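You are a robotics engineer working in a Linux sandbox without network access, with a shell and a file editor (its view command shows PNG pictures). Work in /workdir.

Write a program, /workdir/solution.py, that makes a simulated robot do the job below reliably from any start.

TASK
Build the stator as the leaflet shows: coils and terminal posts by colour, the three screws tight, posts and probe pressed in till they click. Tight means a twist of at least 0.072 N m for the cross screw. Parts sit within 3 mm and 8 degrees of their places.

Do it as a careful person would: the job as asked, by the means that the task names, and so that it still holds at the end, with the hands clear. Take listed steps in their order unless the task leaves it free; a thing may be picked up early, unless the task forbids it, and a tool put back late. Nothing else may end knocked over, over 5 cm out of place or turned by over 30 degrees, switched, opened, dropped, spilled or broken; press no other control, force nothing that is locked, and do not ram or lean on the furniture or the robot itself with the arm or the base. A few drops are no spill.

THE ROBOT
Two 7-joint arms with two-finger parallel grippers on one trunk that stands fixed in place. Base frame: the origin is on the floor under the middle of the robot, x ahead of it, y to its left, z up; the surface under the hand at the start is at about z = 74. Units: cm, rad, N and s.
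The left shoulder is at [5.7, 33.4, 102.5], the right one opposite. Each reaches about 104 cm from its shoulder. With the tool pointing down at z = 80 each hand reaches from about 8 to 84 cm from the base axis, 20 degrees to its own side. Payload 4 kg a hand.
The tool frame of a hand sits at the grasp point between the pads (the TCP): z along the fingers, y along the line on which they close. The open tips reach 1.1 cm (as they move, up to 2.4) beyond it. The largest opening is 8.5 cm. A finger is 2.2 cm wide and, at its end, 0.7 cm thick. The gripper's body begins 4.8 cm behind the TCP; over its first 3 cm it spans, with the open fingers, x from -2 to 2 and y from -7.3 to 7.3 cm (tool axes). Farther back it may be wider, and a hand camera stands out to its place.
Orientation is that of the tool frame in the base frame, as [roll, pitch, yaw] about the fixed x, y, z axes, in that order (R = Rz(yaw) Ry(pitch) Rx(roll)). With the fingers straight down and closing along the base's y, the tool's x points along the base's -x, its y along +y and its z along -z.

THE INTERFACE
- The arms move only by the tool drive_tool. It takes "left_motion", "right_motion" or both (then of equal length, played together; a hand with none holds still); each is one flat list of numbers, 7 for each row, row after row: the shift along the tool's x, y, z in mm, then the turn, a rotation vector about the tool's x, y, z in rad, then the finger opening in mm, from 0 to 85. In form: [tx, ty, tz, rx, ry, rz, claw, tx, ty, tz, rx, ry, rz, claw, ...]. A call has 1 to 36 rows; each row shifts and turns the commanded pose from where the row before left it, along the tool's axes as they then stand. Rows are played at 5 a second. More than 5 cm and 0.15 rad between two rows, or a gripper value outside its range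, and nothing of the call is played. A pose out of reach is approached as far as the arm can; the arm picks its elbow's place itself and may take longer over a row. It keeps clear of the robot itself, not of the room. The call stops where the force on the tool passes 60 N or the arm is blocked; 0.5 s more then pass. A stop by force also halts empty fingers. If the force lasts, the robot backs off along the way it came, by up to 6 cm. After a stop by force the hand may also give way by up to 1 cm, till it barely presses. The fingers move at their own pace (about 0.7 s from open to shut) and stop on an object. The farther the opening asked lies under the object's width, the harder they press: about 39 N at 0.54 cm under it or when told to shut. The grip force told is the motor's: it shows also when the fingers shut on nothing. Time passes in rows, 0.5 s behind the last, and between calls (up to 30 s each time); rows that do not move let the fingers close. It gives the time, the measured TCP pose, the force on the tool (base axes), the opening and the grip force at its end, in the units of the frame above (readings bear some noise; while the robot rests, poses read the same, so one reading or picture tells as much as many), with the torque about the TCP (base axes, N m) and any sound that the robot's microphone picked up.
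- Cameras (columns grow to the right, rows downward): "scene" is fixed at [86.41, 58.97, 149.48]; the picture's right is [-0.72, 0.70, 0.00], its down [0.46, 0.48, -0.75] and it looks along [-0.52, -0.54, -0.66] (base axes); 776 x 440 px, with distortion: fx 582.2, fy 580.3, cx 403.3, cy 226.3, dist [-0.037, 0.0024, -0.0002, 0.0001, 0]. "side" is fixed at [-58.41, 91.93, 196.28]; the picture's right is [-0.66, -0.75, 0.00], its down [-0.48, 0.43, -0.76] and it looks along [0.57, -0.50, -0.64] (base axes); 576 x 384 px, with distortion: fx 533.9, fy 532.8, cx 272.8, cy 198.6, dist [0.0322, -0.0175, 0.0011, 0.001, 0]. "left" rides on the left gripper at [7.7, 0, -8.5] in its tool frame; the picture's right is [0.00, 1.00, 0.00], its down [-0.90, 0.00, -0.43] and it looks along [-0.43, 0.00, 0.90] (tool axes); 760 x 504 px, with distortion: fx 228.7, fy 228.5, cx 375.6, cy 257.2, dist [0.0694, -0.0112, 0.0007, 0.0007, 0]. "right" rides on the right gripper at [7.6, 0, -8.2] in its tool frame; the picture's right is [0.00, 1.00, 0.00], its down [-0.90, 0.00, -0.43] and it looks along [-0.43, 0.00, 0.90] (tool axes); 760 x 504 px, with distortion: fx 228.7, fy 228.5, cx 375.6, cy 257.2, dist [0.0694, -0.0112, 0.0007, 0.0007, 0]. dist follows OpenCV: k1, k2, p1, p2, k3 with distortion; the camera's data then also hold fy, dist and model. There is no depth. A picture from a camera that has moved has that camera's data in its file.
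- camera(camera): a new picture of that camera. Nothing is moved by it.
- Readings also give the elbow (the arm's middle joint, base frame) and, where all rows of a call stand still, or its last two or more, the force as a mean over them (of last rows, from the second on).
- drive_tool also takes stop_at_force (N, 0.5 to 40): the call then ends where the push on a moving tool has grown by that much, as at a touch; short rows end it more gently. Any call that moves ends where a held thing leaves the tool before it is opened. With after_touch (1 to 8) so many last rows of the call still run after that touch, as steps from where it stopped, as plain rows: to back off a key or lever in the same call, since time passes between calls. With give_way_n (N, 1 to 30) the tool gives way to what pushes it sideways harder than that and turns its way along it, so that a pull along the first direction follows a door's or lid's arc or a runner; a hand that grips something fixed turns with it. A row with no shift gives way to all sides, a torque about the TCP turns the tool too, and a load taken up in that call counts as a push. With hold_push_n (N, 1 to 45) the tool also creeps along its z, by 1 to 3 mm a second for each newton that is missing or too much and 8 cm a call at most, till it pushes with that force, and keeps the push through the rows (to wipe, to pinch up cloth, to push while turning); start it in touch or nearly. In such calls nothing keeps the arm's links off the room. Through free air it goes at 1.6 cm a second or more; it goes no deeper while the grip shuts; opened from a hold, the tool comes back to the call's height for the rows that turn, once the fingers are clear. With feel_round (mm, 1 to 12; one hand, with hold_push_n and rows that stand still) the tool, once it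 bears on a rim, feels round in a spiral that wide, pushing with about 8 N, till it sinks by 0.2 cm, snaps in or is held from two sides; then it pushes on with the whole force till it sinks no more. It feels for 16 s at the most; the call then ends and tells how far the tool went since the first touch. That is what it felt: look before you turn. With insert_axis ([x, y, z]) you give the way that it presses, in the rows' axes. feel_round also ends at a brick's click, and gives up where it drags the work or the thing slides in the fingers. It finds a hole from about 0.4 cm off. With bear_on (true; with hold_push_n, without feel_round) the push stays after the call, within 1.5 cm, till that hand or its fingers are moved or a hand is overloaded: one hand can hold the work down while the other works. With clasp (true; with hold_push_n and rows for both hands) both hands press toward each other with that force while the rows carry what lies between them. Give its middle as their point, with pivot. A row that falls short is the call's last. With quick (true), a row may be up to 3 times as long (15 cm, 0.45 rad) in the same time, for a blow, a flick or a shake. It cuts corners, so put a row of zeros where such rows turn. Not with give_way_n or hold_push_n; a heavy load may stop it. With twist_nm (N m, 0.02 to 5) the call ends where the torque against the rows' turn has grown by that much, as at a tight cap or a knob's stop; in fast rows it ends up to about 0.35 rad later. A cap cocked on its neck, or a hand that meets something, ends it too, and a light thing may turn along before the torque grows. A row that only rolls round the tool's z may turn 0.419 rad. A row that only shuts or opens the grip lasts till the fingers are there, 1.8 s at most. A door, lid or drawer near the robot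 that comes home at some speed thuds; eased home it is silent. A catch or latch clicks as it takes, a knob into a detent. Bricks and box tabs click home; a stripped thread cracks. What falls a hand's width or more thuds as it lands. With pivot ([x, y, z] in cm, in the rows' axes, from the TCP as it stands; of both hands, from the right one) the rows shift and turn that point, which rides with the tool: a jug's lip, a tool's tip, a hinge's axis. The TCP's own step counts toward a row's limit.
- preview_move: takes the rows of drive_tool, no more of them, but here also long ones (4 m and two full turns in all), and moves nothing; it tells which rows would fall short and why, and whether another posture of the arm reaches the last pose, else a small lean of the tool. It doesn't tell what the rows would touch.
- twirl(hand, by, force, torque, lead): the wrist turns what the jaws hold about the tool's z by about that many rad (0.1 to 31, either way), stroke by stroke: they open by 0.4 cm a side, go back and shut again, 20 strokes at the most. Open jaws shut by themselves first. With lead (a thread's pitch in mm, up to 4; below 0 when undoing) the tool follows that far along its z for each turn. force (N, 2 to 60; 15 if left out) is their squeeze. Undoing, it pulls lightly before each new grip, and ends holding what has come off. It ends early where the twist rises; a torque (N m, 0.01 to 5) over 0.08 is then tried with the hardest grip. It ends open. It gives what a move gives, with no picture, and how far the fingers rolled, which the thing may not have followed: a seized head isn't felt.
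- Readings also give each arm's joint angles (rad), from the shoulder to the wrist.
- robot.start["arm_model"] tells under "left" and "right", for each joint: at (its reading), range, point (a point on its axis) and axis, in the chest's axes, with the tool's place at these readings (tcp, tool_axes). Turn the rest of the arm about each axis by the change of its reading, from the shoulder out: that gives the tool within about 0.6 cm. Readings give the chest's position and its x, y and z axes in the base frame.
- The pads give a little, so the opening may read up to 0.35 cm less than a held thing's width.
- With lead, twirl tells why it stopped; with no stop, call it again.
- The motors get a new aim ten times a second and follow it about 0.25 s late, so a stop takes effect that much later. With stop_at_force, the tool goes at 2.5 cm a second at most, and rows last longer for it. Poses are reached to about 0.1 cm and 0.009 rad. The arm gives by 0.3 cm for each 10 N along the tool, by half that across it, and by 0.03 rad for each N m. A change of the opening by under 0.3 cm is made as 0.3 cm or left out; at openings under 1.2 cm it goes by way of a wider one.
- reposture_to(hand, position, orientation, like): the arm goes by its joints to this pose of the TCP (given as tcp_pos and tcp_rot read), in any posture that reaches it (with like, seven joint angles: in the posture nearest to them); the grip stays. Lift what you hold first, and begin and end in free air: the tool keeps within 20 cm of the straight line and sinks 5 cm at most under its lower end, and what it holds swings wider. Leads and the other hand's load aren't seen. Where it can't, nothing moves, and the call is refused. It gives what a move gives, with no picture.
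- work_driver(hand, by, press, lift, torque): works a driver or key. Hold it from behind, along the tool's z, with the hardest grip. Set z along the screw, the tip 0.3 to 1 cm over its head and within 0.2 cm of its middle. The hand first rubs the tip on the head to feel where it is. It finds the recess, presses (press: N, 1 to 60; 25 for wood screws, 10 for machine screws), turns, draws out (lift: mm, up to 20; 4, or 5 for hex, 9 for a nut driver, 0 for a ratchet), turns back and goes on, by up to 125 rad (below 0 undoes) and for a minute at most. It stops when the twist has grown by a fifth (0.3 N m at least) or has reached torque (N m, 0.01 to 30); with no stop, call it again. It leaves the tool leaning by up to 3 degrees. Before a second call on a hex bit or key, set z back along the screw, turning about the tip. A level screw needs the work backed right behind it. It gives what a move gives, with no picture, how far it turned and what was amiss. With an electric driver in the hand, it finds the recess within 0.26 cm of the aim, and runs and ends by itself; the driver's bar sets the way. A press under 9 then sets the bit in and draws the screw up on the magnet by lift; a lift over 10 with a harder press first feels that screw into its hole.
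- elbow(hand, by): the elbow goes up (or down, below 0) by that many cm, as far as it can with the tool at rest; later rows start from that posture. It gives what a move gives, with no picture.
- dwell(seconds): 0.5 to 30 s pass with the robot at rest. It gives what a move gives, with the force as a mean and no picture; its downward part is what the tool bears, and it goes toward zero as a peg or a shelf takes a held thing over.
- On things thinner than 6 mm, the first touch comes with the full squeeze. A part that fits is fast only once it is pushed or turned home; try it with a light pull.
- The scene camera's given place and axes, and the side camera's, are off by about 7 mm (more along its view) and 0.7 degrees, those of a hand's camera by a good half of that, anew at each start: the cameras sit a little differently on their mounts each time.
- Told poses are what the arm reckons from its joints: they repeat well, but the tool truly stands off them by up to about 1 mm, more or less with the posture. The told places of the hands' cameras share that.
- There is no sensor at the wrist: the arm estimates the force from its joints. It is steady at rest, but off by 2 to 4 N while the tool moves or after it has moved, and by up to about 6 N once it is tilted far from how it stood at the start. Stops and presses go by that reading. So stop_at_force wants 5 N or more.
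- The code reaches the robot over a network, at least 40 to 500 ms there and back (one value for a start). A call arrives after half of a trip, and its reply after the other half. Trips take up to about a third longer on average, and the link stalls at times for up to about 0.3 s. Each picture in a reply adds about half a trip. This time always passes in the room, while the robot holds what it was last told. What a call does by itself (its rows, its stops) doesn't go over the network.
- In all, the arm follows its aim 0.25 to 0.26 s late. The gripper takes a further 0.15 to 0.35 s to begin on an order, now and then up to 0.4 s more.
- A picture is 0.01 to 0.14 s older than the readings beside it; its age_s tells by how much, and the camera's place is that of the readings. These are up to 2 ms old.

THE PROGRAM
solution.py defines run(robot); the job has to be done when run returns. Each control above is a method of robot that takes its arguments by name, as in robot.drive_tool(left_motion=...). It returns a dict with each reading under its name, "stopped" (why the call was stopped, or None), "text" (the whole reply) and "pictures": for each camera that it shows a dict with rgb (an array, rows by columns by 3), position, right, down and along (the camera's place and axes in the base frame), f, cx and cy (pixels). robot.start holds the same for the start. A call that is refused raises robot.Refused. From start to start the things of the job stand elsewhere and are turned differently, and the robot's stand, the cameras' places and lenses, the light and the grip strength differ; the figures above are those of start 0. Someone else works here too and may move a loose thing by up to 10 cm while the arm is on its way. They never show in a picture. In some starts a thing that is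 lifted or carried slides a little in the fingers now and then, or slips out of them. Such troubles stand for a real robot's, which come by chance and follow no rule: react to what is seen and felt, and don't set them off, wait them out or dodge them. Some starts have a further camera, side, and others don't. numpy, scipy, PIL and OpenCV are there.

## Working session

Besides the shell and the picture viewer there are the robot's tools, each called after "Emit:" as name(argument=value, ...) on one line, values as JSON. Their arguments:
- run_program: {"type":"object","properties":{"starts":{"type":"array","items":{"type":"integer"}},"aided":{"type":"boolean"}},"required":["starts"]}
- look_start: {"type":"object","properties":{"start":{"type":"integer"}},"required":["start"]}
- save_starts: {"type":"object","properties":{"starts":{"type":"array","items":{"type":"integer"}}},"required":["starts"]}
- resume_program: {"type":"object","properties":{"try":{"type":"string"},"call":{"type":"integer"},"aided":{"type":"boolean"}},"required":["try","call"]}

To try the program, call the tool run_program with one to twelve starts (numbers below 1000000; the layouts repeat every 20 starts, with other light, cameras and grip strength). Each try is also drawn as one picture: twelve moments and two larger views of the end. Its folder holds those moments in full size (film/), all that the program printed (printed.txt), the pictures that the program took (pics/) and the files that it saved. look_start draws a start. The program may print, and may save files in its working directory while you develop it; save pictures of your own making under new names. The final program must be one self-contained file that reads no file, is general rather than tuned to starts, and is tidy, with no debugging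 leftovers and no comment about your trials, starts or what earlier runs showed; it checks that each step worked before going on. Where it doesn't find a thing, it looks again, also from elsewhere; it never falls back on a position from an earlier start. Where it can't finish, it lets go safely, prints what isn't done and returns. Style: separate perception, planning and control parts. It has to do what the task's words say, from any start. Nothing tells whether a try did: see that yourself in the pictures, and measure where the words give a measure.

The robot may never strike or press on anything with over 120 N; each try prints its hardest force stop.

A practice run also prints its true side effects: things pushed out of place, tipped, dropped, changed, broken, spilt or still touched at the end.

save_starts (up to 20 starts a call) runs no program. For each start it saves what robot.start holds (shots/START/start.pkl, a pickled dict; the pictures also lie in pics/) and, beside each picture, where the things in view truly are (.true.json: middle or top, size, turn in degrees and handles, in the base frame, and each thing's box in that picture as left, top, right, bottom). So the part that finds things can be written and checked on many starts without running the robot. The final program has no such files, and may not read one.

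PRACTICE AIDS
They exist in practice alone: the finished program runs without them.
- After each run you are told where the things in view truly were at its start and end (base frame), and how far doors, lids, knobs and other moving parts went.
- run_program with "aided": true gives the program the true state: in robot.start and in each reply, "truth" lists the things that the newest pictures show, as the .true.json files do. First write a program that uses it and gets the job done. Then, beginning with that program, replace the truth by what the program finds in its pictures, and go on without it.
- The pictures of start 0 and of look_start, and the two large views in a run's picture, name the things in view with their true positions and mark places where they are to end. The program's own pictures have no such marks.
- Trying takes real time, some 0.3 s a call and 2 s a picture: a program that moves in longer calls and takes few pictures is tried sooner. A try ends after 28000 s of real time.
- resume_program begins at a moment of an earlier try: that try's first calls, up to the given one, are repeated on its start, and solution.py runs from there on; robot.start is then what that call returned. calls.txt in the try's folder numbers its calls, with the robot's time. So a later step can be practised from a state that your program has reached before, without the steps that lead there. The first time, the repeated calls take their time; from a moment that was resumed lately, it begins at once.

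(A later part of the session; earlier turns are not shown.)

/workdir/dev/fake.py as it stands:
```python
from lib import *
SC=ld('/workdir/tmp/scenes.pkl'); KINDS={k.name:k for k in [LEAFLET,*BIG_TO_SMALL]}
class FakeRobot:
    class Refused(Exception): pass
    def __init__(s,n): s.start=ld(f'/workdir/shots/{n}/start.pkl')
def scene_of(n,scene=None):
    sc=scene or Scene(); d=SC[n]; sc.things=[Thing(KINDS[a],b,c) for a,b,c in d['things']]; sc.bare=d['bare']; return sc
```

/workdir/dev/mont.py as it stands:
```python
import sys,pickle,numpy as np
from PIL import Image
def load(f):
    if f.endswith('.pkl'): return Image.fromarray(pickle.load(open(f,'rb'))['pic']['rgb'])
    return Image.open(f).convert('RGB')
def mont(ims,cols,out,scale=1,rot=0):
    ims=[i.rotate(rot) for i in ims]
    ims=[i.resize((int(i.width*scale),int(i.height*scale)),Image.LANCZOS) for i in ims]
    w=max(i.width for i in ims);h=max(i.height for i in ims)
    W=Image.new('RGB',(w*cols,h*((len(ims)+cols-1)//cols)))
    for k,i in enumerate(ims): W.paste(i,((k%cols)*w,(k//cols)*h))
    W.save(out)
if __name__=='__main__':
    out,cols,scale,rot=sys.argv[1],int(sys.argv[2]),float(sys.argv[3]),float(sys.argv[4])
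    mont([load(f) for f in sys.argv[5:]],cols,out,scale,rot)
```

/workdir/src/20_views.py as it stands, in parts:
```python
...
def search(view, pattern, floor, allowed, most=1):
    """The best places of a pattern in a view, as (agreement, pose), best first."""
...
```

```bash
cd /workdir && cat src/50_job.py; cat dev/hooks.py; cat dev/build.py
```

```text
# ======================================================================================
# The job
# ======================================================================================

TRIES = 8
PRESS_FORCES = (20, 28, 36, 45)
TIGHT, THREAD_TURN, THREAD_LENGTH = 0.15, 38.0, 0.5


def nudge(count):
    """Nothing at the first try, then small shifts to all sides."""
    return shift(*polar(0.13 * min(count, 1), 2.4 * count))


class Job:
    """The leaflet's steps. Each can be begun anew after a setback."""

    def __init__(self, robot):
        self.rig, self.scene = Rig(robot), Scene()
        self.mover = Mover(self.rig, self.scene)
        self.lookout = Lookout(self.mover)
        self.handler = Handler(self.lookout)
        self.pegs, self.clicks_before, self.turned = {}, {}, Counter()

    def steps(self):
        steps = [("finding the parts", self.lookout.survey)]
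        steps += [(f"{colour} coils", partial(self.fit_coils, colour)) for colour in POCKETS]
        steps.append(("ring", self.fit_ring))
        steps += [(f"screw {k}", partial(self.fit_screw, hole)) for k, hole in enumerate(SCREW_HOLES, 1)]
        steps += [(f"tightening screw {k}", partial(self.tighten, hole)) for k, hole in enumerate(SCREW_HOLES, 1)]
        steps.append(("laying the screwdriver down", self.lay_driver_down))
        steps += [(hole.kind.name, partial(self.fit_till_click, hole)) for hole in CLICK_HOLES]
        return steps + [("putting the screwdriver back", self.put_back_driver)]

    def attempt(self, name, work):
        """Tells whether a step gets done within its tries."""
        for _ in range(TRIES):
            try:
                work()
                return True
            except Setback as setback:
                print(f"{name}: {setback}")
                note("SETBACK", name, setback)
                self.recover(setback)
                if isinstance(setback, Missing):
                    break
        return False

    def recover(self, setback):
        """Empties the hands and looks at what may have changed."""
        lost = None
        for count in range(5):
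            lost = setback.thing if isinstance(setback, Lost) else lost
            try:
                for arm in self.rig.arms:
                    if arm.load and count > 1:
                        lost = self.handler.shed(arm)
                self.handler.free_hands()
                if lost:
                    self.lookout.follow(lost)
                if self.scene.loose(HOUSING):
                    self.lookout.review_housing()
                return
            except Setback as another:
                note("SETBACK in recovery", another)
                setback = another

    def finish(self):
        """Lets go of what is still held, low over the bench if there's no better way, and clears the hands."""
        for arm in self.rig.arms:
            with contextlib.suppress(Setback):
                if arm.load:
                    self.handler.shed(arm)
        for arm in self.rig.arms:
            with contextlib.suppress(Setback):
                self.mover.park(arm)

    # ---- Coils and ring ----

    def fit_coils(self, colour):
        seats = [upright(0, 0, COIL_SEAT, angle) for angle in POCKETS[colour]]
        while self.scene.wanted(COILS[colour]):
            free = [seat for seat in seats if not any(np.allclose(seat, part.pose) for part in self.scene.fitted)]
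            self.set_in(COILS[colour], free, self.lower_coil)

    def fit_ring(self):
        if self.scene.wanted(RING):
            self.set_in(RING, [shift(z=PILLAR_TOP)], self.lower_ring)

    def bring(self, kind, seats):
        """Holds a part above one of its seats. One that has toppled or is out of the way is set up anew first."""
        for _ in range(8):
            things, housing = self.lookout.find(kind), self.scene.housing
            goals = [housing.pose @ seat for seat in seats]
            plan = self.handler.plan_transfer([thing for thing in things if thing.stands], goals, housing)
            if not plan:
                self.handler.restage(things)
            elif self.handler.pick(plan):
                self.mover.send(plan.arm, raised(plan.arm.tool_for(goals[plan.goal]), HOVER), plan.last)
                return plan
        raise Setback(f"the {kind.name} couldn't be picked up")

    def set_in(self, kind, seats, lower):
        """Lowers a part into a seat and sees that it lies there, even if it fell; else it is lifted and tried again."""
        plan = self.bring(kind, seats)
        arm, seat = plan.arm, seats[plan.goal]
        for count in range(7):
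            above = raised(arm.tool_for(self.scene.housing.pose @ seat), HOVER)
            with contextlib.suppress(Lost):
                self.lookout.check_housing(self.lookout.check_load(arm))
                if lower(arm, self.scene.housing.pose @ seat @ nudge(count)):
                    self.handler.let_go(arm, 0.5)
            if not arm.load:
                arm.rise(above[2, 3] - arm.pose[2, 3])
                found = self.lookout.check_seat(arm, kind, seat)
                self.scene.fitted.append(Thing(kind, seat))
                if found is None:
                    return
                grasp = replace(plan.grasp, opening=plan.grasp.width + 0.8)
                arm.grip(grasp.opening)
                self.mover.send(arm, raised(found @ grasp.tool, HOVER))
                if not self.handler.take(arm, Thing(kind, found), grasp):
                    raise Setback(f"the {kind.name} sits badly and can't be gripped")
                self.scene.fitted.pop()
            arm.rise(above[2, 3] - arm.pose[2, 3])
        raise Setback(f"the {kind.name} won't go into its place")

    @staticmethod
    def lower_coil(arm, pose):
        """Tells whether it gets into its pocket. A fingertip may meet the next coil; then it falls the last bit."""
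        entry, tool = arm.tool_for(pose @ shift(x=-0.1)), arm.tool_for(pose @ shift(x=0.03))
        arm.glide(raised(entry, HOVER - 1))
        arm.settle(raised(entry, HOVER - 1))
        arm.glide(raised(entry, 1.75), 0.5, stop_at_force=8)
        note("entered", (arm.pose - entry)[:3, 3], arm.force)
        if arm.pose[2, 3] - tool[2, 3] > 2.05:
            return False
        arm.glide(raised(tool, 1.7), 0.3, stop_at_force=8)
        arm.glide(raised(tool, -0.3), 0.3, stop_at_force=7)
        note("lowered", (arm.pose - tool)[:3, 3], arm.force)
        return True

    @staticmethod
    def lower_ring(arm, pose):
        """Tells whether it gets down over the coils' pins."""
        height = arm.touch(arm.tool_for(pose), 1.5, -0.3)
        note("lowered", (arm.pose - arm.tool_for(pose))[:3, 3], arm.force)
        return height < 0.5

    # ---- Screws, posts and probe ----

    def insert(self, hole):
        """Stands a peg in its hole. One that slips away right above may have fallen in."""
        peg, holds = hole.kind.peg, []
        hover = max(hole.depth, peg.length - peg.neck) + 2
        for arm, lean in itertools.product(self.rig.arms, rad([0, 8, -8, 16, -16])):
            head = head_grasp(peg, lean)
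            tools = [self.scene.seat(hole) @ grasp.tool for grasp in spun(head)]
            cost = head.cost + plan_stance(arm, self.mover.planner(arm), tools, head.width + 0.6, hover).cost
            holds += [(arm, replace(head, cost=cost))] if np.isfinite(cost) else []
        arm = self.handler.take_by_head(hole.kind, holds)
        tools = [self.scene.seat(hole) @ grasp.tool for grasp in spun(Grasp(inverse(arm.load.pose), 0, 0), 24)]
        stance = plan_stance(arm, self.mover.planner(arm), tools, arm.gap + 0.6, hover)
        self.clicks_before[hole] = self.rig.clicks
        try:
            self.mover.go_over(stance, hover)
            self.find_hole(arm, hole, hover)
            self.handler.let_go(arm, 0.6)
        except Lost as lost:
            if distance(lost.thing.middle, self.scene.seat(hole)[:3, 3]) > 4:
                raise
        self.pegs[hole] = Thing(hole.kind, inverse(self.scene.housing.pose) @ self.scene.seat(hole))
        self.scene.fitted.append(self.pegs[hole])
        arm.rise(max(stance.tool[2, 3] + hover - arm.pose[2, 3], 0))

    def find_hole(self, arm, hole, hover):
        for count in range(4):
            self.lookout.check_housing(arm.look().behind(arm.held.solids))
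            note_truth(self.rig, arm.held)
            seat = self.scene.seat(hole) @ nudge(count)
            tool = arm.tool_for(along(UP, seat[:3, 3], arm.held.pose[:3, 0]))
            if self.lower_peg(arm, tool, hole.depth):
                return
            arm.rise(tool[2, 3] + hover - arm.pose[2, 3])
        raise Setback(f"the {hole.kind.name} won't go into its hole")

    @staticmethod
    def lower_peg(arm, tool, depth):
        """Tells whether it comes to bear deep in its hole, at once or after feeling round."""
        height = arm.touch(tool, depth + 0.6, -0.8)
        note("inserted", (arm.pose - tool)[:3, 3], arm.force)
        if height < 0.27:
            return height > -0.7
        felt = arm.push(8, 3, feel_round=4)["stopped"] or ""
        height = arm.pose[2, 3] - tool[2, 3]
        note("felt", (arm.pose - tool)[:3, 3], arm.force)
        return (-0.7 < height < depth - (0.15 if "held from two sides" in felt else 0.45)
                and distance(arm.pose[:3, 3], tool[:3, 3]) < 0.55)

    def finger_on(self, hole):
        """Sets shut fingertips on the head of a peg, which is first put into its hole. Gives the arm."""
        if hole not in self.pegs:
            self.insert(hole)
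        top, proud = apply(self.scene.seat(hole), hole.kind.peg.length * UP), 0.15
        stance = self.mover.handiest(plan_poke(arm, self.mover.planner(arm), top + proud * UP, fingertip(0) * UP, 0,
                                               hole.depth + 2) for arm in self.rig.arms)
        self.mover.go_over(stance, hole.depth + 2)
        stance.arm.grip(0)
        height = stance.arm.touch(stance.tool, hole.depth + 0.3, -0.9) + proud
        note("head at", hole.kind.name, round(height, 2), stance.arm.force, round(stance.cost, 2))
        if height < -0.55:
            self.scene.fitted.remove(self.pegs.pop(hole))
            raise Lost(Thing(hole.kind, self.scene.seat(hole)))
        return stance.arm

    def fit_screw(self, hole):
        self.finger_on(hole).rise(3)

    def fit_till_click(self, hole):
        arm = self.finger_on(hole)
        for force in PRESS_FORCES:
            if self.rig.clicks == self.clicks_before[hole]:
                arm.push(force, 12, give_way_n=2)
                note("pushed", force, arm.pose[:3, 3], arm.force)
        arm.rise(3)
        if self.rig.clicks == self.clicks_before[hole]:
            raise Setback(f"the {hole.kind.name} didn't click")

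    # ---- The screwdriver ----

    def head_of(self, hole):
        """The top of a screw, as far as it has been driven."""
        sunk = THREAD_LENGTH * min(self.turned[hole] / THREAD_TURN, 1)
        return apply(self.scene.housing.pose, hole.tip + (PILLAR_TOP + SCREW.length - sunk) * UP)

    def take_driver(self, holes):
        """Gets the driver into the hand that can hold it most upright over some screws."""
        head, holds = head_grasp(DRIVER, 0), []
        for arm in self.rig.arms:
            cost = max(plan_poke(arm, self.mover.planner(arm), self.head_of(hole), inverse(head.tool)[:3, 3],
                                 head.width, 2.5).cost for hole in holes)
            holds += [(arm, replace(head, cost=cost))] if np.isfinite(cost) else []
        return self.handler.take_by_head(SCREWDRIVER, holds)

    def gauge_driver(self, arm):
        """Finds the driver's tip over free bench, and sets the driver straight where it has tipped in the grip."""
        spots = self.scene.free_spots(5)
        costs = (distance(spots, arm.pose[:3, 3]) + 12 * self.scene.risk(spots)
                 + 3 * np.maximum(distance(spots, arm.kinematics.shoulder) - 62, 0))
        for spot in spots[np.argsort(costs)[:60:12]]:
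            stance = plan_poke(arm, self.mover.planner(arm), spot, arm.load.pose[:3, 3], arm.gap, 3)
            if np.isfinite(stance.cost):
                self.mover.go_over(stance, 3)
                if self.find_tip(arm, spot) and (abs(arm.load.pose[0, 3]) < 0.8 or self.find_tip(arm, spot, True)):
                    return
        raise Setback("the screwdriver's tip can't be made out")

    @staticmethod
    def find_tip(arm, spot, straighten=False):
        """Finds the tip's depth by touch and its offset by sight. While it rests, the hand can move over it."""
        height = arm.touch(shift(*spot - arm.held.pose[:3, 3]) @ arm.pose, 1.5, -1.5)
        arm.load.pose = shift(z=height) @ arm.load.pose
        if straighten:
            goal = arm.pose @ shift(x=arm.load.pose[0, 3])
            arm.drive([arm.pose] * 2 + between(arm.pose, goal, 8) + [goal] * 2, hold_push_n=8)
            arm.load.pose = shift(z=arm.load.pose[2, 3]) @ frame(DOWN)
        arm.rise(3)
        found = bit_in_view(arm.look(), arm.load.pose)
        note("bit", round(height, 2), round(found.share, 2), found.pose[:3, 3], arm.gap)
        if found.share > 0.65:
            arm.load.pose = found.pose
        return found.share > 0.65 and abs(height) < 1.3

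    def set_driver_on(self, arm, hole):
        """Holds the driver's tip just over a screw's head."""
        tip = arm.load.pose[:3, 3]
        stance = plan_poke(arm, self.mover.planner(arm), self.head_of(hole), tip, arm.gap, 2.5)
        self.mover.go_over(stance, 2.5)
        self.lookout.check_housing(arm.look().behind(arm.held.solids))
        tool = shift(*(self.head_of(hole) + 0.6 * UP - apply(stance.tool, tip))) @ stance.tool
        arm.glide(tool, 1.0)
        arm.settle(tool)
        note("aim", arm.held.pose[:3, 3], "lean", round(np.degrees(angle_between(arm.pose[:3, 2], -UP)), 1), arm.joints)
        note_truth(self.rig, Thing(SCREWS, self.scene.seat(hole)))

    def drive_screw(self, arm, hole):
        """Tells whether the screw has twice in a row resisted the twist."""
        resisted = 0
        for _ in range(8):
            reply = self.rig.call("work_driver", hand=arm.name, by=60, press=10, lift=4, torque=TIGHT)
            self.turned[hole] += reply.get("turned") or 0
            resisted = resisted + 1 if "twist" in (reply["stopped"] or "") else 0
            if resisted == 2 or reply["stopped"] and not resisted:
                break
        arm.rise(2)
        return resisted == 2

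    def driver_hand(self):
        """The arm that holds the driver ready for work, or None."""
        return next((arm for arm in self.rig.arms if arm.load and arm.load.kind is SCREWDRIVER and arm.holds_head),
                    None)

    def tighten(self, hole):
        """A screw that resists before it has been run down is tried a second time, with the driver set on anew."""
        if not self.driver_hand():
            self.handler.free_hands()
            self.take_driver(SCREW_HOLES[SCREW_HOLES.index(hole):])
        arm, proofs = self.driver_hand(), 0
        for _ in range(8):
            self.gauge_driver(arm)
            self.set_driver_on(arm, hole)
            if self.drive_screw(arm, hole):
                proofs += 1
                if proofs == 2 or self.turned[hole] > 0.6 * THREAD_TURN:
                    return
        raise Setback("the screw doesn't get tight")

    def lay_driver_down(self):
        if self.driver_hand():
            self.handler.put_down(self.handler.pass_back(self.driver_hand()), [self.handler.homes[SCREWDRIVER]])
        self.handler.free_hands()

    def put_back_driver(self):
        home = Thing(SCREWDRIVER, self.handler.homes[SCREWDRIVER])
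        for _ in range(6):
            driver = self.lookout.find(SCREWDRIVER)[0]
            if not self.lookout.inspect(driver):
                continue
            angle = angle_between(driver.pose[:3, 2], home.pose[:3, 2])
            note("driver home", round(distance(driver.middle, home.middle), 2), round(angle, 2))
            if distance(driver.middle, home.middle) < 3.5 and angle < 0.35:
                return
            if not self.handler.move(driver, [home.pose]):
                self.handler.restage([driver])
        raise Setback("the screwdriver isn't back in its place")


def run(robot):
    job = Job(robot)
    steps = job.steps()
    steps = restore(job, steps)
    while steps and job.attempt(*steps[0]):
        steps.pop(0)
        checkpoint(job, steps)
    job.finish()
    print("Not done: " + ", ".join(name for name, _ in steps) if steps else "The stator is built.")


import pickle as _pickle
np.set_printoptions(precision=2, suppress=True, linewidth=200)
_count = [0, 0, 0.0]
_log = open("log.txt", "w", buffering=1)
_hops = open("hops.txt", "w", buffering=1)
def note(*a): print(f"[{_count[1]} t={_count[2]:.0f} v{_count[0]}]", *a, file=_log)
_call = Rig.call
def _logged(self, control, **arguments):
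    _before = _count[2], np.abs(getattr(self, arguments["hand"]).joints - arguments["like"]).max() if control == "reposture_to" else 0
    try:
        reply = _call(self, control, **arguments)
    except Refusal as e:
        note(f"   {control} REFUSED {str(e)[:24]}", arguments.get("hand"), np.array(arguments.get("like", [])), *[a.joints for a in self.arms])
        raise
    except Lost as e:
        _count[1] += 1; note("   LOST in", control, e.thing.kind.name, e.thing.middle, [a.gap for a in self.arms])
        raise
    _count[1] += 1; _count[2] = reply.get("clock") or _count[2]
    self.last = reply
    if control == "reposture_to":
        a = getattr(self, arguments["hand"])
        print(_count[1], round(_count[2] - _before[0], 1), round(_before[1], 2), round(np.abs(a.joints - arguments["like"]).max(), 2), a.load and a.load.kind.name, a.pose[:3, 3], file=_hops)
    extra = [l for l in reply["text"].splitlines() if l.strip() and not re.match(r"(clock|left_|right_|chest|(left|right) joints allow)", l)]
    extra = [l for l in extra if not reply["stopped"] or reply["stopped"] not in l]
    if control != "camera" and (reply["stopped"] or extra):
        note(f"   {control}: {str(reply['stopped']).split('; the commanded')[0]} | {' '.join(extra)[:420]}")
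    return reply
Rig.call = _logged
_look = Arm.look
def _saving(self):
    view = _look(self)
    _count[0] += 1
    r = self.rig.last
    pic = dict(r["pictures"][self.name])
    pic["rgb"] = cv2.imencode(".png", pic["rgb"])[1]
    hands = [(view.tool, view.gap), (self.other.pose, self.other.gap)]
    _pickle.dump(dict(pic=pic, hands=hands, error=self.mount.error.copy(), gains=self.mount.gains, truth=r.get("truth"), arm=self.name, joints=[a.joints for a in self.rig.arms], call=_count[1]), open(f"v{_count[0]:03d}.pkl", "wb"))
    return view
Arm.look = _saving
_KINDS = {k.name: k for k in [LEAFLET, *BIG_TO_SMALL]}
_STATE = None
def _plain(t): return t and {**t.__dict__, "kind": t.kind.name}
def _thing(d): return d and Thing(**{**d, "kind": _KINDS[d["kind"]]})
_HOLES = SCREW_HOLES + CLICK_HOLES
def note_truth(rig, thing):
    ts = [t for t in rig.last.get("truth") or [] if thing.kind.name.split()[-1] in t["name"] and distance(t["centre"], thing.middle) < 3]
    if ts:
        t = min(ts, key=lambda t: np.linalg.norm(t["centre"] - thing.middle))
        note("   truth", t["name"], np.array(t["centre"]) - thing.middle, "tilt", t["tilt"])
def checkpoint(job, steps=()):
    sc, h = job.scene, job.handler
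    m = h.meeting and {**h.meeting.__dict__, **{k: {**getattr(h.meeting, k).__dict__} for k in ("waist", "level", "head", "above")}}
    for k in ("level", "above") if m else (): m[k]["arm"] = m[k]["arm"].name
    state = dict(things=[_plain(t) for t in sc.things], fitted=[_plain(t) for t in sc.fitted], bare=np.packbits(sc.bare), bench=sc.bench, count=_count[:],
                 arms=[dict(error=a.mount.error, gains=a.mount.gains, readings=a.mount.readings[-8:], load=_plain(a.load), claw=a.claw) for a in job.rig.arms],
                 left=len(steps), pegs={_HOLES.index(k): sc.fitted.index(v) for k, v in job.pegs.items()}, turned={_HOLES.index(k): v for k, v in job.turned.items()},
                 homes={k.name: v for k, v in h.homes.items()}, meeting=m)
    _pickle.dump(state, open(f"cp_{_count[1]}.pkl", "wb"))
    note("CHECKPOINT next:", steps[0][0] if steps else "-")
def restore(job, steps):
    if not _STATE: return steps
    import base64, zlib
    state = _pickle.loads(zlib.decompress(base64.b64decode(_STATE))); sc = job.scene
    sc.things, sc.fitted = [[_thing(d) for d in state[k]] for k in ("things", "fitted")]
    sc.bare = np.unpackbits(state["bare"])[:sc.bare.size].reshape(sc.bare.shape).astype(bool); sc.bench = state["bench"]; sc.surveyed = True
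    _count[1:] = state["count"][1:]
    for a, d in zip(job.rig.arms, state["arms"]):
        a.mount.error, a.mount.gains, a.mount.readings, a.load, a.claw = d["error"], d["gains"], d["readings"], _thing(d["load"]), d["claw"]
    job.pegs = {_HOLES[k]: sc.fitted[v] for k, v in state.get("pegs", {}).items()}
    job.turned.update({_HOLES[k]: v for k, v in state.get("turned", {}).items()})
    job.handler.homes = {_KINDS[k]: v for k, v in state.get("homes", {}).items()}
    m = state.get("meeting")
    if m:
        for k in ("level", "above"): m[k] = Stance(**{**m[k], "arm": getattr(job.rig, m[k]["arm"])})
        job.handler.meeting = Meeting(**{**m, "waist": Grasp(**m["waist"]), "head": Grasp(**m["head"])})
    return steps[len(steps) - state.get("left", len(steps) - len(sc.fitted) - 1):]
"""build.py dev [extra.py ...] [cp=runs/X/cp_N.pkl] | final: writes solution.py"""
import sys,glob,base64,zlib
mode=sys.argv[1]
files=sorted(glob.glob('/workdir/src/*.py'))
if mode=='dev': files+=['/workdir/dev/hooks.py']+[a for a in sys.argv[2:] if a.endswith('.py')]
text=''.join(open(f).read() for f in files)
for a in sys.argv[2:]:
    if a.startswith('cp='): text+='_STATE = %r\n'%base64.b64encode(zlib.compress(open(a[3:],'rb').read()))
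compile(text,'solution.py','exec')
open('/workdir/solution.py','w').write(text)
print(len(text.splitlines()),'lines')
```

```bash
cd /workdir && cat dev/t58.py | head -40; for k in coil screw screwdriver ring; do echo == $k; (cd dev && PYTHONPATH=. python t58.py $k | cut -c1-130 | tail -32); done
```

```text
from t50 import *
import re
names={'screwdriver':'screwdriver','coil':'stator coil','ring':'ring','screw':'cross screw','post':'post','probe':'probe'}
want=sys.argv[1]
for d in sorted(glob.glob('/workdir/runs/03[5-8]_start*')+glob.glob('/workdir/runs/04[1-9]_start*')):
    if not glob.glob(d+'/cp_*.pkl'): continue
    try: sc=scene_from(d)
    except Exception as e: continue
    test=False
    for l in open(d+'/log.txt'):
        if 'TEST DROP' in l and '[' in l[20:]: test=True
        m=re.search(r'v(\d+)\].*LOST in \S+ (.*?) \[(.*?)\]',l)
        if not m: continue
        was,test=test,False
        if m[2].split()[-1]!=want: continue
        p=np.array(m[3].split(),float); k=int(m[1]); nm=names[want]; col=m[2].split()[0] if ' ' in m[2] else ''
        old=[t['centre'] for j in range(max(k-6,1),k+1) for t in ld(f'{d}/v{j:03d}.pkl')['truth'] or [] if nm in t['name'] and ('driver' in t['name'])==(want=='screwdriver')]+[t.middle for t in sc.things if t.kind.name==m[2]]*(want=='screw')
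        got=None
        for j in range(k+1,k+14):
            try: tr=ld(f'{d}/v{j:03d}.pkl')['truth'] or []
            except: break
            c=[t for t in tr if nm in t['name'] and col in t['name'] and ('driver' in t['name'])==(want=='screwdriver') and all(distance(t['centre'],o)>.5 for o in old)]
            if c: got=min(c,key=lambda t:distance(t['centre'],p)); break
        print(d[-11:],'test' if was else 'REAL',p.round(0),'inland',round(float(sc.inland(p))),'hous',round(distance(p,sc.housing.middle)),'->',got and (np.round(np.array(got['centre'])[:2]-p[:2]),got['centre'][2],got['tilt'],round(float(sc.inland(np.array(got['centre']))))))
== coil
== screw
== screwdriver
== ringTraceback (most recent call last):
  File "/workdir/dev/t58.py", line 1, in <module>
    from t50 import *
  File "/workdir/dev/t50.py", line 1, in <module>
    from lib import *
  File "/workdir/dev/lib.py", line 3, in <module>
    for _f in sorted(glob.glob('/workdir/src/*.py')): exec(compile(open(_f).read(),_f,'exec'),globals())
                                                      ~~~~^^^^^^^^^^^^^^^^^^^^^^^^^^^^^^^^^^^^^^^^^^^^^^
  File "/workdir/src/10_common.py", line 16, in <module>
    import cv2
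ModuleNotFoundError: No module named 'cv2'
Traceback (most recent call last):
  File "/workdir/dev/t58.py", line 1, in <module>
    from t50 import *
  File "/workdir/dev/t50.py", line 1, in <module>
    from lib import *
  File "/workdir/dev/lib.py", line 3, in <module>
    for _f in sorted(glob.glob('/workdir/src/*.py')): exec(compile(open(_f).read(),_f,'exec'),globals())
                                                      ~~~~^^^^^^^^^^^^^^^^^^^^^^^^^^^^^^^^^^^^^^^^^^^^^^
  File "/workdir/src/10_common.py", line 16, in <module>
    import cv2
ModuleNotFoundError: No module named 'cv2'
Traceback (most recent call last):
  File "/workdir/dev/t58.py", line 1, in <module>
    from t50 import *
  File "/workdir/dev/t50.py", line 1, in <module>
    from lib import *
  File "/workdir/dev/lib.py", line 3, in <module>
    for _f in sorted(glob.glob('/workdir/src/*.py')): exec(compile(open(_f).read(),_f,'exec'),globals())
                                                      ~~~~^^^^^^^^^^^^^^^^^^^^^^^^^^^^^^^^^^^^^^^^^^^^^^
  File "/workdir/src/10_common.py", line 16, in <module>
    import cv2
ModuleNotFoundError: No module named 'cv2'
Traceback (most recent call last):
  File "/workdir/dev/t58.py", line 1, in <module>
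    from t50 import *
  File "/workdir/dev/t50.py", line 1, in <module>
    from lib import *
  File "/workdir/dev/lib.py", line 3, in <module>
    for _f in sorted(glob.glob('/workdir/src/*.py')): exec(compile(open(_f).read(),_f,'exec'),globals())
                                                      ~~~~^^^^^^^^^^^^^^^^^^^^^^^^^^^^^^^^^^^^^^^^^^^^^^
  File "/workdir/src/10_common.py", line 16, in <module>
    import cv2
ModuleNotFoundError: No module named 'cv2'
```

```bash
cd /workdir && cat dev/t57.py; cat dev/exp/e16.py; (cd dev && PYTHONPATH=. python t57.py | tail -40 | cut -c1-170)
```

```text
import glob,re,numpy as np
np.set_printoptions(precision=2,suppress=True,linewidth=170)
rows=[];st=[]
for f in sorted(glob.glob('/workdir/runs/03[678]_start*/log.txt')+glob.glob('/workdir/runs/04[1-9]_start*/log.txt')):
    cur=None;prev=None;fresh=True
    for l in open(f):
        if 'taker gap' in l: fresh=True
        m=re.search(r'\] bit (\S+) (\S+) \[(.*?)\] (\S+)',l)
        if m:
            b=[*map(float,m[3].split()),float(m[4])]
            if prev is not None and abs(prev[0])>=.8: st.append((prev[0],b[0]))
            prev=b; bit=b
        if '] aim ' in l:
            prev=None
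            cur=dict(f=f.split('/')[3],bit=bit,lean=float(re.search(r'lean (\S+)',l)[1]),res=[],fresh=fresh,err=None); rows.append(cur); fresh=False
        m=re.search(r'truth cross screw \[(.*?)\]',l)
        if m and cur and not cur['res'] and cur['err'] is None: cur['err']=list(map(float,m[1].split()))
        m=re.search(r'work_driver: (.*?) \|.*turned: (\S+)',l)
        if m and cur: cur['res'].append((m[1],float(m[2])))
rows=[r for r in rows if r['res'] and abs(r['bit'][2]-16)<.6]
ok=np.array([('twist' in r['res'][-1][0]) for r in rows]); first=np.array([r['res'][0][0]=='None' or 'twist' in r['res'][0][0] for r in rows])
off=np.array([np.hypot(*r['bit'][:2]) for r in rows]); x=np.array([r['bit'][0] for r in rows]); lean=np.array([r['lean'] for r in rows]); gap=np.array([r['bit'][3] for r in rows]); fresh=np.array([r['fresh'] for r in rows])
print(len(rows),ok.mean(),first.mean())
def tab(name,v,edges):
    print(name,' '.join(f"[{a},{b}):{ok[m].sum()}/{m.sum()}" for a,b in zip(edges,edges[1:]) for m in [(v>=a)&(v<b)]))
tab('off',off,[0,.15,.25,.35,.45,.55,.7,1,3]); tab('x',x,[-3,-.7,-.5,-.3,-.1,.1,.3,3]); tab('lean',lean,[0,1,3,5,20]); tab('gap',gap,[2.5,2.95,3.05,3.2,4])
e=np.array([np.hypot(*r['err'][:2]) if r['err'] else -1 for r in rows]); tab('err',e,[-2,0,.05,.1,.15,.3])
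ez=np.array([r['err'][2] if r['err'] else -1 for r in rows]); tab('errz',ez,[-.9,-.3,-.2,-.1,0,.1,.5])
print('fresh',np.array([r['bit'][0] for r in rows if r['fresh']]),ok[fresh].mean())
print('fresh gap',np.array([r['bit'][3] for r in rows if r['fresh']]))
print('straighten',st)
from collections import Counter
print(Counter(r['res'][-1][0][-25:] for r in rows))

_hop, _rng = Arm.hop, []
def _dropping(self, joints, goal=None, halvings=4):
    if not _rng: _rng.append(np.random.default_rng(int(abs(self.rig.robot.start["left_tcp_pos"][0] * 1000) + self.rig.robot.start["pictures"]["left"]["f"] * 100)))
    rng = _rng[0]
    if self.load and halvings == 4 and rng.random() < 0.05:
        part = rng.uniform(0, 0.85)
        if part > 0.15: _hop(self, self.joints + part * (joints - self.joints))
        tools = self.kinematics.forward(np.linspace(self.joints, joints, 30))[2]
        way = unit(tools[1, :3, 3] - tools[0, :3, 3]) * rng.uniform(0.3, 1.5)
        way = way * min(1, np.linalg.norm(tools[-1, :3, 3] - tools[0, :3, 3]) / 6)
        note("TEST DROP", self.load.kind.name, self.held.middle)
        self.drive([shift(*way * k) @ self.pose for k in (1, 2, 3, 4)], self.gap + 1.5)
        self.grip(self.claw)
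    return _hop(self, joints, goal, halvings)
Arm.hop = _dropping
120 0.38333333333333336 0.43333333333333335
off [0,0.15):9/18 [0.15,0.25):12/30 [0.25,0.35):4/14 [0.35,0.45):8/17 [0.45,0.55):7/18 [0.55,0.7):5/15 [0.7,1):1/4 [1,3):0/4
x [-3,-0.7):0/5 [-0.7,-0.5):5/17 [-0.5,-0.3):13/29 [-0.3,-0.1):16/41 [-0.1,0.1):9/17 [0.1,0.3):1/7 [0.3,3):2/4
lean [0,1):43/103 [1,3):1/6 [3,5):0/0 [5,20):2/11
gap [2.5,2.95):36/83 [2.95,3.05):2/3 [3.05,3.2):7/31 [3.2,4):1/3
err [-2,0):0/0 [0,0.05):13/18 [0.05,0.1):6/18 [0.1,0.15):9/36 [0.15,0.3):18/48
errz [-0.9,-0.3):3/5 [-0.3,-0.2):7/10 [-0.2,-0.1):9/30 [-0.1,0):18/53 [0,0.1):8/19 [0.1,0.5):1/3
fresh [ 0.04 -0.27 -0.21  0.11 -0.33 -0.34 -0.1  -0.12  0.01  0.09 -0.24 -0.42 -0.33 -0.16  0.17  0.08 -0.21 -0.4   0.05 -0.03 -0.07 -0.21  0.07  0.04  0.15 -0.27 -0.29 -
 -0.15 -0.2  -0.11 -0.19  0.19] 0.42424242424242425
fresh gap [2.88 2.92 3.15 2.92 3.15 2.93 2.92 2.92 2.9  2.88 2.92 2.88 2.88 2.92 2.92 3.16 3.28 2.89 2.92 2.92 2.95 3.   2.92 2.92 3.   3.15 3.15 2.88 3.16 3.16 2.91 3.48
straighten [(-1.01, -0.03), (-1.49, -0.41), (-1.28, -0.69), (-1.43, -0.41), (-1.05, -0.38), (-1.08, -0.37), (-1.62, -0.77), (-1.38, -0.08), (-1.03, -0.19), (-1.25, -0.38)
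Counter({'the twist has grown': 46, 'bit has slid off the head': 31, 'e bit has left its recess': 23, 'e bit has found no recess': 17, 'ely and follows no thread': 3})
```

```bash
cd /workdir && grep -h "SETBACK" runs/041_start*/log.txt | sed 's/^\[[^]]*\] //' | sed -E 's/(red|yellow|blue) //g; s/ [123] / /' | sort | uniq -c | sort -rn | head -30; cat > dev/t59.py <<'E'
import glob,re,numpy as np
np.set_printoptions(precision=2,suppress=True,linewidth=170)
ch={'ok':[],'fail':[]}
for f in sorted(glob.glob('/workdir/runs/03[678]_start*/log.txt')+glob.glob('/workdir/runs/04[1-9]_start*/log.txt')):
    prev=None;res=None
    for l in open(f):
        if 'taker gap' in l: prev=None
        m=re.search(r'work_driver: (.*?) \|',l)
        if m: res='ok' if 'twist' in m[1] else 'fail'
        m=re.search(r'\] bit (\S+) (\S+) \[(.*?)\] (\S+)',l)
        if m:
            b=np.array(m[3].split(),float)
            if prev is not None and res and abs(b[2]-16)<.8: ch[res].append(b-prev)
            prev=b; res=None
for k,v in ch.items():
    v=np.array(v); d=np.hypot(v[:,0],v[:,1]); print(k,len(v),'xy change pct',np.percentile(d,[25,50,75,90,97]),'z',np.percentile(v[:,2],[3,25,50,75,97]),'mean',v.mean(0))
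E
python dev/t59.py; grep -h "calibrated" runs/041_start*/log.txt | cut -c1-130
```

```text
     18 SETBACK tightening screw the screwdriver has got away
     14 SETBACK coils the coil has got away
     10 SETBACK screw the screw has got away
      8 SETBACK tightening screw the screwdriver couldn't be picked up
      8 SETBACK screw the screw couldn't be picked up
      6 SETBACK screw the handover failed
      4 SETBACK coils the coil couldn't be picked up
      3 SETBACK tightening screw no screwdriver is to be seen
      2 SETBACK ring the ring has got away
      1 SETBACK tightening screw the screw doesn't get tight
      1 SETBACK tightening screw the handover failed
      1 SETBACK ring no ring is to be seen
      1 SETBACK probe the probe has got away
      1 SETBACK post the post has got away
      1 SETBACK laying the screwdriver down the screwdriver has got away
      1 SETBACK coils no coil is to be seen
ok 23 xy change pct [0.21 0.29 0.49 0.73 0.94] z [-0.41 -0.09 -0.05 -0.03  0.  ] mean [-0.24 -0.02 -0.09]
fail 73 xy change pct [0.03 0.08 0.34 1.   1.27] z [-0.58 -0.07 -0.01  0.    0.02] mean [-0.17 -0.03 -0.09]
[30 t=113 v11] calibrated right [ 0.42  0.04  0.01 -0.01  0.   -0.01] [50.25  2.42 73.98] -11.021269380100184 3
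[37 t=134 v14] calibrated left [ 0.08  0.08 -0.02  0.   -0.01 -0.  ] [50.15  2.43 74.18] -10.851047131990844 3
[30 t=125 v11] calibrated right [ 0.19  0.29 -0.16 -0.01 -0.    0.01] [29.38  4.19 74.3 ] 169.2638237306442 3
[37 t=148 v14] calibrated left [ 0.29  0.1  -0.04 -0.01  0.    0.  ] [29.41  4.2  74.31] 169.16360867113164 3
[30 t=109 v11] calibrated right [-0.42  0.32 -0.5  -0.   -0.    0.  ] [35.36 -6.04 74.06] 129.50522562854803 3
[37 t=129 v14] calibrated left [ 0.01  0.08 -0.08  0.   -0.    0.01] [35.42 -6.06 74.06] 129.54127506253434 3
[30 t=112 v11] calibrated right [ 0.08 -0.14 -0.05 -0.01 -0.01 -0.  ] [48.21  1.69 73.99] -113.13997386600205 3
[37 t=132 v14] calibrated left [ 0.28 -0.05 -0.62 -0.01 -0.   -0.  ] [48.33  1.77 73.96] -113.00624552377522 3
[30 t=123 v11] calibrated right [-0.36 -0.07  0.47 -0.    0.   -0.  ] [67.59 -3.01 74.09] -68.37698229787635 3
[37 t=146 v14] calibrated left [ 0.66 -0.17 -0.89 -0.    0.   -0.  ] [67.66 -3.06 73.96] -68.93115294116093 3
[30 t=110 v11] calibrated right [ 0.2   0.25 -0.41 -0.01  0.01 -0.  ] [56.82  1.61 74.04] -15.756595196131235 3
[37 t=129 v14] calibrated left [ 0.01 -0.11 -0.77 -0.    0.   -0.  ] [57.07  1.61 73.89] -15.985538168371498 3
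[30 t=110 v11] calibrated right [-0.17 -0.42 -0.26 -0.01  0.01 -0.  ] [57.49 -9.85 74.06] 175.19255080040259 3
[37 t=130 v14] calibrated left [ 0.29 -0.34  0.55 -0.01  0.   -0.  ] [57.6  -9.95 74.06] 175.4510351554952 3
[30 t=112 v11] calibrated right [ 0.3  -0.31 -0.43 -0.01  0.   -0.  ] [62.66  6.9  74.16] -100.513237389865 3
[37 t=133 v14] calibrated left [ 0.33  0.57 -0.58 -0.01  0.   -0.  ] [62.7   6.83 74.  ] -100.54022577717262 3
[29 t=113 v11] calibrated right [ 0.29  0.36  0.19 -0.01 -0.    0.01] [41.15  1.17 74.05] -26.25845333510599 3
[36 t=135 v14] calibrated left [ 0.04  0.17  0.4  -0.01  0.01  0.  ] [41.04  1.22 74.12] -26.475827983253804 3
[30 t=110 v11] calibrated right [-0.04  0.24 -0.09 -0.01  0.    0.  ] [57.42 10.53 74.11] 82.16342877744434 3
[37 t=130 v14] calibrated left [ 0.13  0.15 -0.06 -0.    0.    0.  ] [57.37 10.5  74.13] 81.93642860328394 3
[31 t=131 v11] calibrated right [ 0.05 -0.3  -0.28 -0.01  0.01  0.  ] [58.06 13.19 74.24] 52.05038036964464 3
[38 t=152 v14] calibrated left [ 0.22 -0.21  0.78 -0.01 -0.   -0.  ] [57.86 13.15 74.1 ] 52.39583335859679 3
[29 t=124 v11] calibrated right [ 0.04  0.24 -0.05  0.01  0.01  0.  ] [41.95 -9.05 74.06] -143.82089603648245 3
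[36 t=146 v14] calibrated left [ 0.29 -0.03 -0.17 -0.    0.01  0.  ] [42.09 -8.94 74.04] -143.57042713750553 3
```

```bash
cd /workdir && cat dev/dry.py; cat dev/lib.py | head -50; cat dev/t50.py; cat dev/ed.py
```

```text
"""Kinematic dry run of the whole job on surveyed layouts (no pictures, no physics): dry.py layouts..."""
from fake import *
import lib
LOG=[]
def _note(*a):
    if a[0] in ('pick','SETBACK','put down','aim','SETBACK in recovery'): LOG.append(a)
lib.note=_note; lib.note_truth=lambda *a:None
class Kin(FakeRobot):
    def __init__(s,n):
        super().__init__(n); s.t=0
    def bind(s,rig): s.rig=rig; s.state={a.name:[a.pose.copy(),a.joints.copy(),a.gap] for a in rig.arms}
    def reply(s,**k):
        r=dict(stopped=None,text='',**k)
        for n,(p,q,g) in s.state.items():
            with warnings.catch_warnings():
                warnings.simplefilter('ignore'); e=Rotation.from_matrix(p[:3,:3]).as_euler('xyz')
            r.update({n+'_tcp_pos':p[:3,3],n+'_tcp_rot':e,n+'_joint angles':q,n+'_ft_force':[0,0,0],n+'_finger_gap':g})
        return r
    def drive_tool(s,left_motion=None,right_motion=None,**o):
        n='left' if left_motion else 'right'; st=s.state[n]; arm=getattr(s.rig,n)
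        for row in np.reshape(left_motion or right_motion,(-1,7)):
            assert np.linalg.norm(row[:3])<=50 and np.linalg.norm(row[3:6])<=.15
            st[0]=st[0]@shift(*row[:3]/10)@turn(*row[3:6]); q,ok=arm.kinematics.solve(st[0],st[1],8); st[1]=q[0]; s.t+=.2
            if not ok[0]: LOG.append(('SHORT',n,st[0][:3,3].round()))
        if not arm.load: st[2]=row[6]/10
        s.t+=.7
        if 'give_way_n' in o: s.rig.clicks+=1
        return s.reply()
    def reposture_to(s,hand,position,orientation,like):
        st=s.state[hand]; s.t+=1.1+2.8*np.abs(st[1]-like).max(); st[0]=frame(Rotation.from_euler('xyz',orientation).as_matrix(),position); st[1]=np.array(like); return s.reply()
    def work_driver(s,**k): s.t+=80; r=s.reply(turned=20); r['stopped']='twist'; return r
def close_on(self,g): w=g.width; self.claw=max(w-.8,0); self.gap=self.rig.robot.state[self.name][2]=w; return True
def touch(self,tool,first,last,up=None): self.glide(tool,1.0); self.rig.robot.t+=4; return 0.0
Arm.close_on=close_on; Arm.touch=touch
class V:
    def behind(s,x): return s
Arm.look=lambda s:V()
Lookout.confirm=lambda s,v,t:True; Lookout.check_load=lambda s,a:None; lib.Job.lower_peg=staticmethod(lambda a,t,d:(a.glide(t),True)[1]); Lookout.check_housing=lambda s,v:None; Lookout.check_seat=lambda s,*a:None; Lookout.review_housing=lambda s:None
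def follow(s,t): s.scene.things.append(Thing(t.kind,upright(*t.middle[:2],74,1.0)@t.kind.rest))
Lookout.follow=follow; Lookout.search=lambda *a:None
lib.bit_in_view=lambda v,p:Fit(p,1,None)
def dry(n,change=None):
    LOG.clear(); t=time.time(); r=Kin(n); job=Job(r); r.bind(job.rig); scene_of(n,job.scene)
    if change: change(job.scene)
    for a in job.rig.arms: a.grip(2.0); job.mover.park(a)
    steps=job.steps()[1:]; lib.TRIES=2
    while steps and job.attempt(*steps[0]): steps.pop(0)
    out=[]
    for a in LOG:
        if a[0]=='pick': out.append(a[1].replace(' coil','C').replace(' post','P').replace('screwdriver','DRV')[-4:].strip()+a[2][0].upper())
        elif a[0]=='put down': out.append('(down)')
        elif a[0]=='aim': out.append(f'<{a[3]:.0f}>')
        else: out.append(str(a))
    print(n,f'sim {r.t:.0f} cpu {time.time()-t:.0f}','LEFT '+steps[0][0] if steps else 'ok',' '.join(out)[:700],flush=True)
if __name__=='__main__':
    for n in sys.argv[1:]: dry(int(n))
import glob,pickle,json,sys,time
sys.path.insert(0,'/workdir/dev')
for _f in sorted(glob.glob('/workdir/src/*.py')): exec(compile(open(_f).read(),_f,'exec'),globals())
from PIL import Image
from mont import mont
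np.set_printoptions(precision=3,suppress=True,linewidth=170)
def ld(f): return pickle.load(open(f,'rb'))
def start_view(s,n):
    st=ld(f'/workdir/shots/{s}/start.pkl')
    tool=frame(Rotation.from_euler('xyz',st[n+'_tcp_rot']).as_matrix(),st[n+'_tcp_pos'])
    return View(st['pictures'][n],tool,st[n+'_finger_gap'],Mount())
def start_truth(s):
    seen={}
    for f in sorted(glob.glob(f'/workdir/shots/{s}/pics/*.true.json')):
        for t in json.load(open(f))['things']: seen[(t['name'],tuple(t['centre']))]=t
    return list(seen.values())
def old_view(f,mount):
    d=ld(f); return View(d['pic'],frame(d['R'],d['p']),d['gap'],mount)
def overlay(view,points,size=500,pad=10,window=None,colours=None,r=1.2):
    """points: list of arrays of world points"""
    uvs=[view.project(p) for p in points]
    if window is None:
        al=np.concatenate(uvs); lo=al.min(0)-pad;hi=al.max(0)+pad
    else: lo,hi=np.array(window[:2],float),np.array(window[2:],float)
    s=size/max(hi-lo); wh=np.ceil((hi-lo)*s).astype(int) if window is not None else (size,size)
    if window is None: lo=(lo+hi)/2-size/s/2
    im=cv2.warpAffine(np.clip(view.image,0,255).astype(np.uint8),np.array([[s,0,-lo[0]*s],[0,s,-lo[1]*s]]),tuple(map(int,wh)),flags=cv2.INTER_CUBIC)
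    cols=colours or [(255,0,255),(0,255,255),(255,128,0),(0,0,0),(255,255,255),(255,0,0),(0,0,255)]
    for k,uv in enumerate(uvs):
        for p in (uv-lo)*s:
            if np.abs(p).max()<5000: cv2.circle(im,(int(p[0]*16),int(p[1]*16)),int(r*16),cols[k%len(cols)],-1,cv2.LINE_AA,4)
    return Image.fromarray(im)
def outline_points(view,outline,pose):
    e=outline(apply(inverse(pose),view.eye));p=apply(pose,e.points);return p[view.sees(p)]
def pattern_points(pattern,pose): return [apply(pose,p) for _,p in pattern.marks]
def run_dir(n): return sorted(glob.glob(f'/workdir/runs/{n:03d}_*'))[0] if isinstance(n,int) else n
def saved_view(run,k,error=None):
    d=ld(f'{run_dir(run)}/v{k:03d}.pkl');pic=dict(d['pic']);pic['rgb']=cv2.imdecode(pic['rgb'],1)
    m=Mount();m.gains=d.get('gains',m.gains);m.error=d['error'] if error is None else np.array(error,float)
    v=View(pic,*d["hands"][0],m).behind(placed(d["hands"][1][0],hand_solids(d["hands"][1][1])));v.hands=d["hands"];v.truth=d['truth'];v.arm=d['arm'];return v
def crop(v,window=(230,120,530,380),size=450): return overlay(v,[],size,window=window)
SURVEYS={int(d.split('start')[1]):d for d in glob.glob('/workdir/runs/02[01]_start*')}
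SURVEYS.update({7:'/workdir/runs/023_start7',14:'/workdir/runs/023_start14'})
def survey(s,calibrated=True):
    vs=[saved_view(SURVEYS[s],k) for k in range(1,9)]
    for g in (vs[:4],vs[4:]):
        m=Mount()
        for v in g: v.mount=m
        if calibrated:
            calibrate_colours(g);calibrate_by_pads(g[::2])
from lib import *
import lib
KINDS={k.name:k for k in [LEAFLET,*BIG_TO_SMALL]}
def scene_from(d):
    f=sorted(glob.glob(d+'/cp_*.pkl'),key=lambda f:int(f.split('cp_')[1][:-4]))
    sc=Scene(); sc.surveyed=True
    if f:
        st=ld(f[0]); sc.things=[Thing(**{**t,'kind':KINDS[t['kind']]}) for t in st['things']]; sc.bench=st['bench']
        sc.bare=np.unpackbits(st['bare'])[:sc.bare.size].reshape(sc.bare.shape).astype(bool)
    else:
        vs=[saved_view(d,k) for k in range(1,9)]
        for k,v in enumerate(vs): w=saved_view(d,14 if k<4 else 11); v.mount=saved_view(d,next(j for j in range(15,33) if saved_view(d,j).arm==v.arm)).mount
        sc.surveyed=False; sc.find_leaflet(vs); sc.take_in(vs,BIG_TO_SMALL); sc.surveyed=True
    return sc
def run(d,ks):
    sc=scene_from(d); n=0
    for k in ks:
        try: v=saved_view(d,k)
        except: break
        if not v.truth: continue
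        out=[]; n+=1
        for t in sc.sight(v,SCREWS):
            if t.pose[2,2]>-.8: continue
            c=t.middle; al=min(v.truth,key=lambda t:distance(t['centre'],c)); dd=distance(al['centre'],c)
            tag=(al['name'][-7:]+('UP' if al['name']=='cross screw' and abs(al['centre'][2]-75)<.15 else '')) if dd<3 else 'none'
            out.append(f"{tag} {t.score/.7:.2f} d{dd:.1f} r{t.range:.0f} @{c[0]:.0f},{c[1]:.0f}")
        if out: print(d[-10:],k,' | '.join(out))
    print(n,'views')
if __name__=='__main__':
    for s in (4,3,10): run(f'/workdir/runs/039_start{s}',range(15,33))
    for s in (20,24): run(f'/workdir/runs/038_start{s}',range(15,70))
def sub(p,*pairs):
    p='/workdir/'+p; s=open(p).read()
    for a,b in pairs:
        assert s.count(a)==1,(p,a,s.count(a))
        s=s.replace(a,b)
    open(p,'w').write(s)
```

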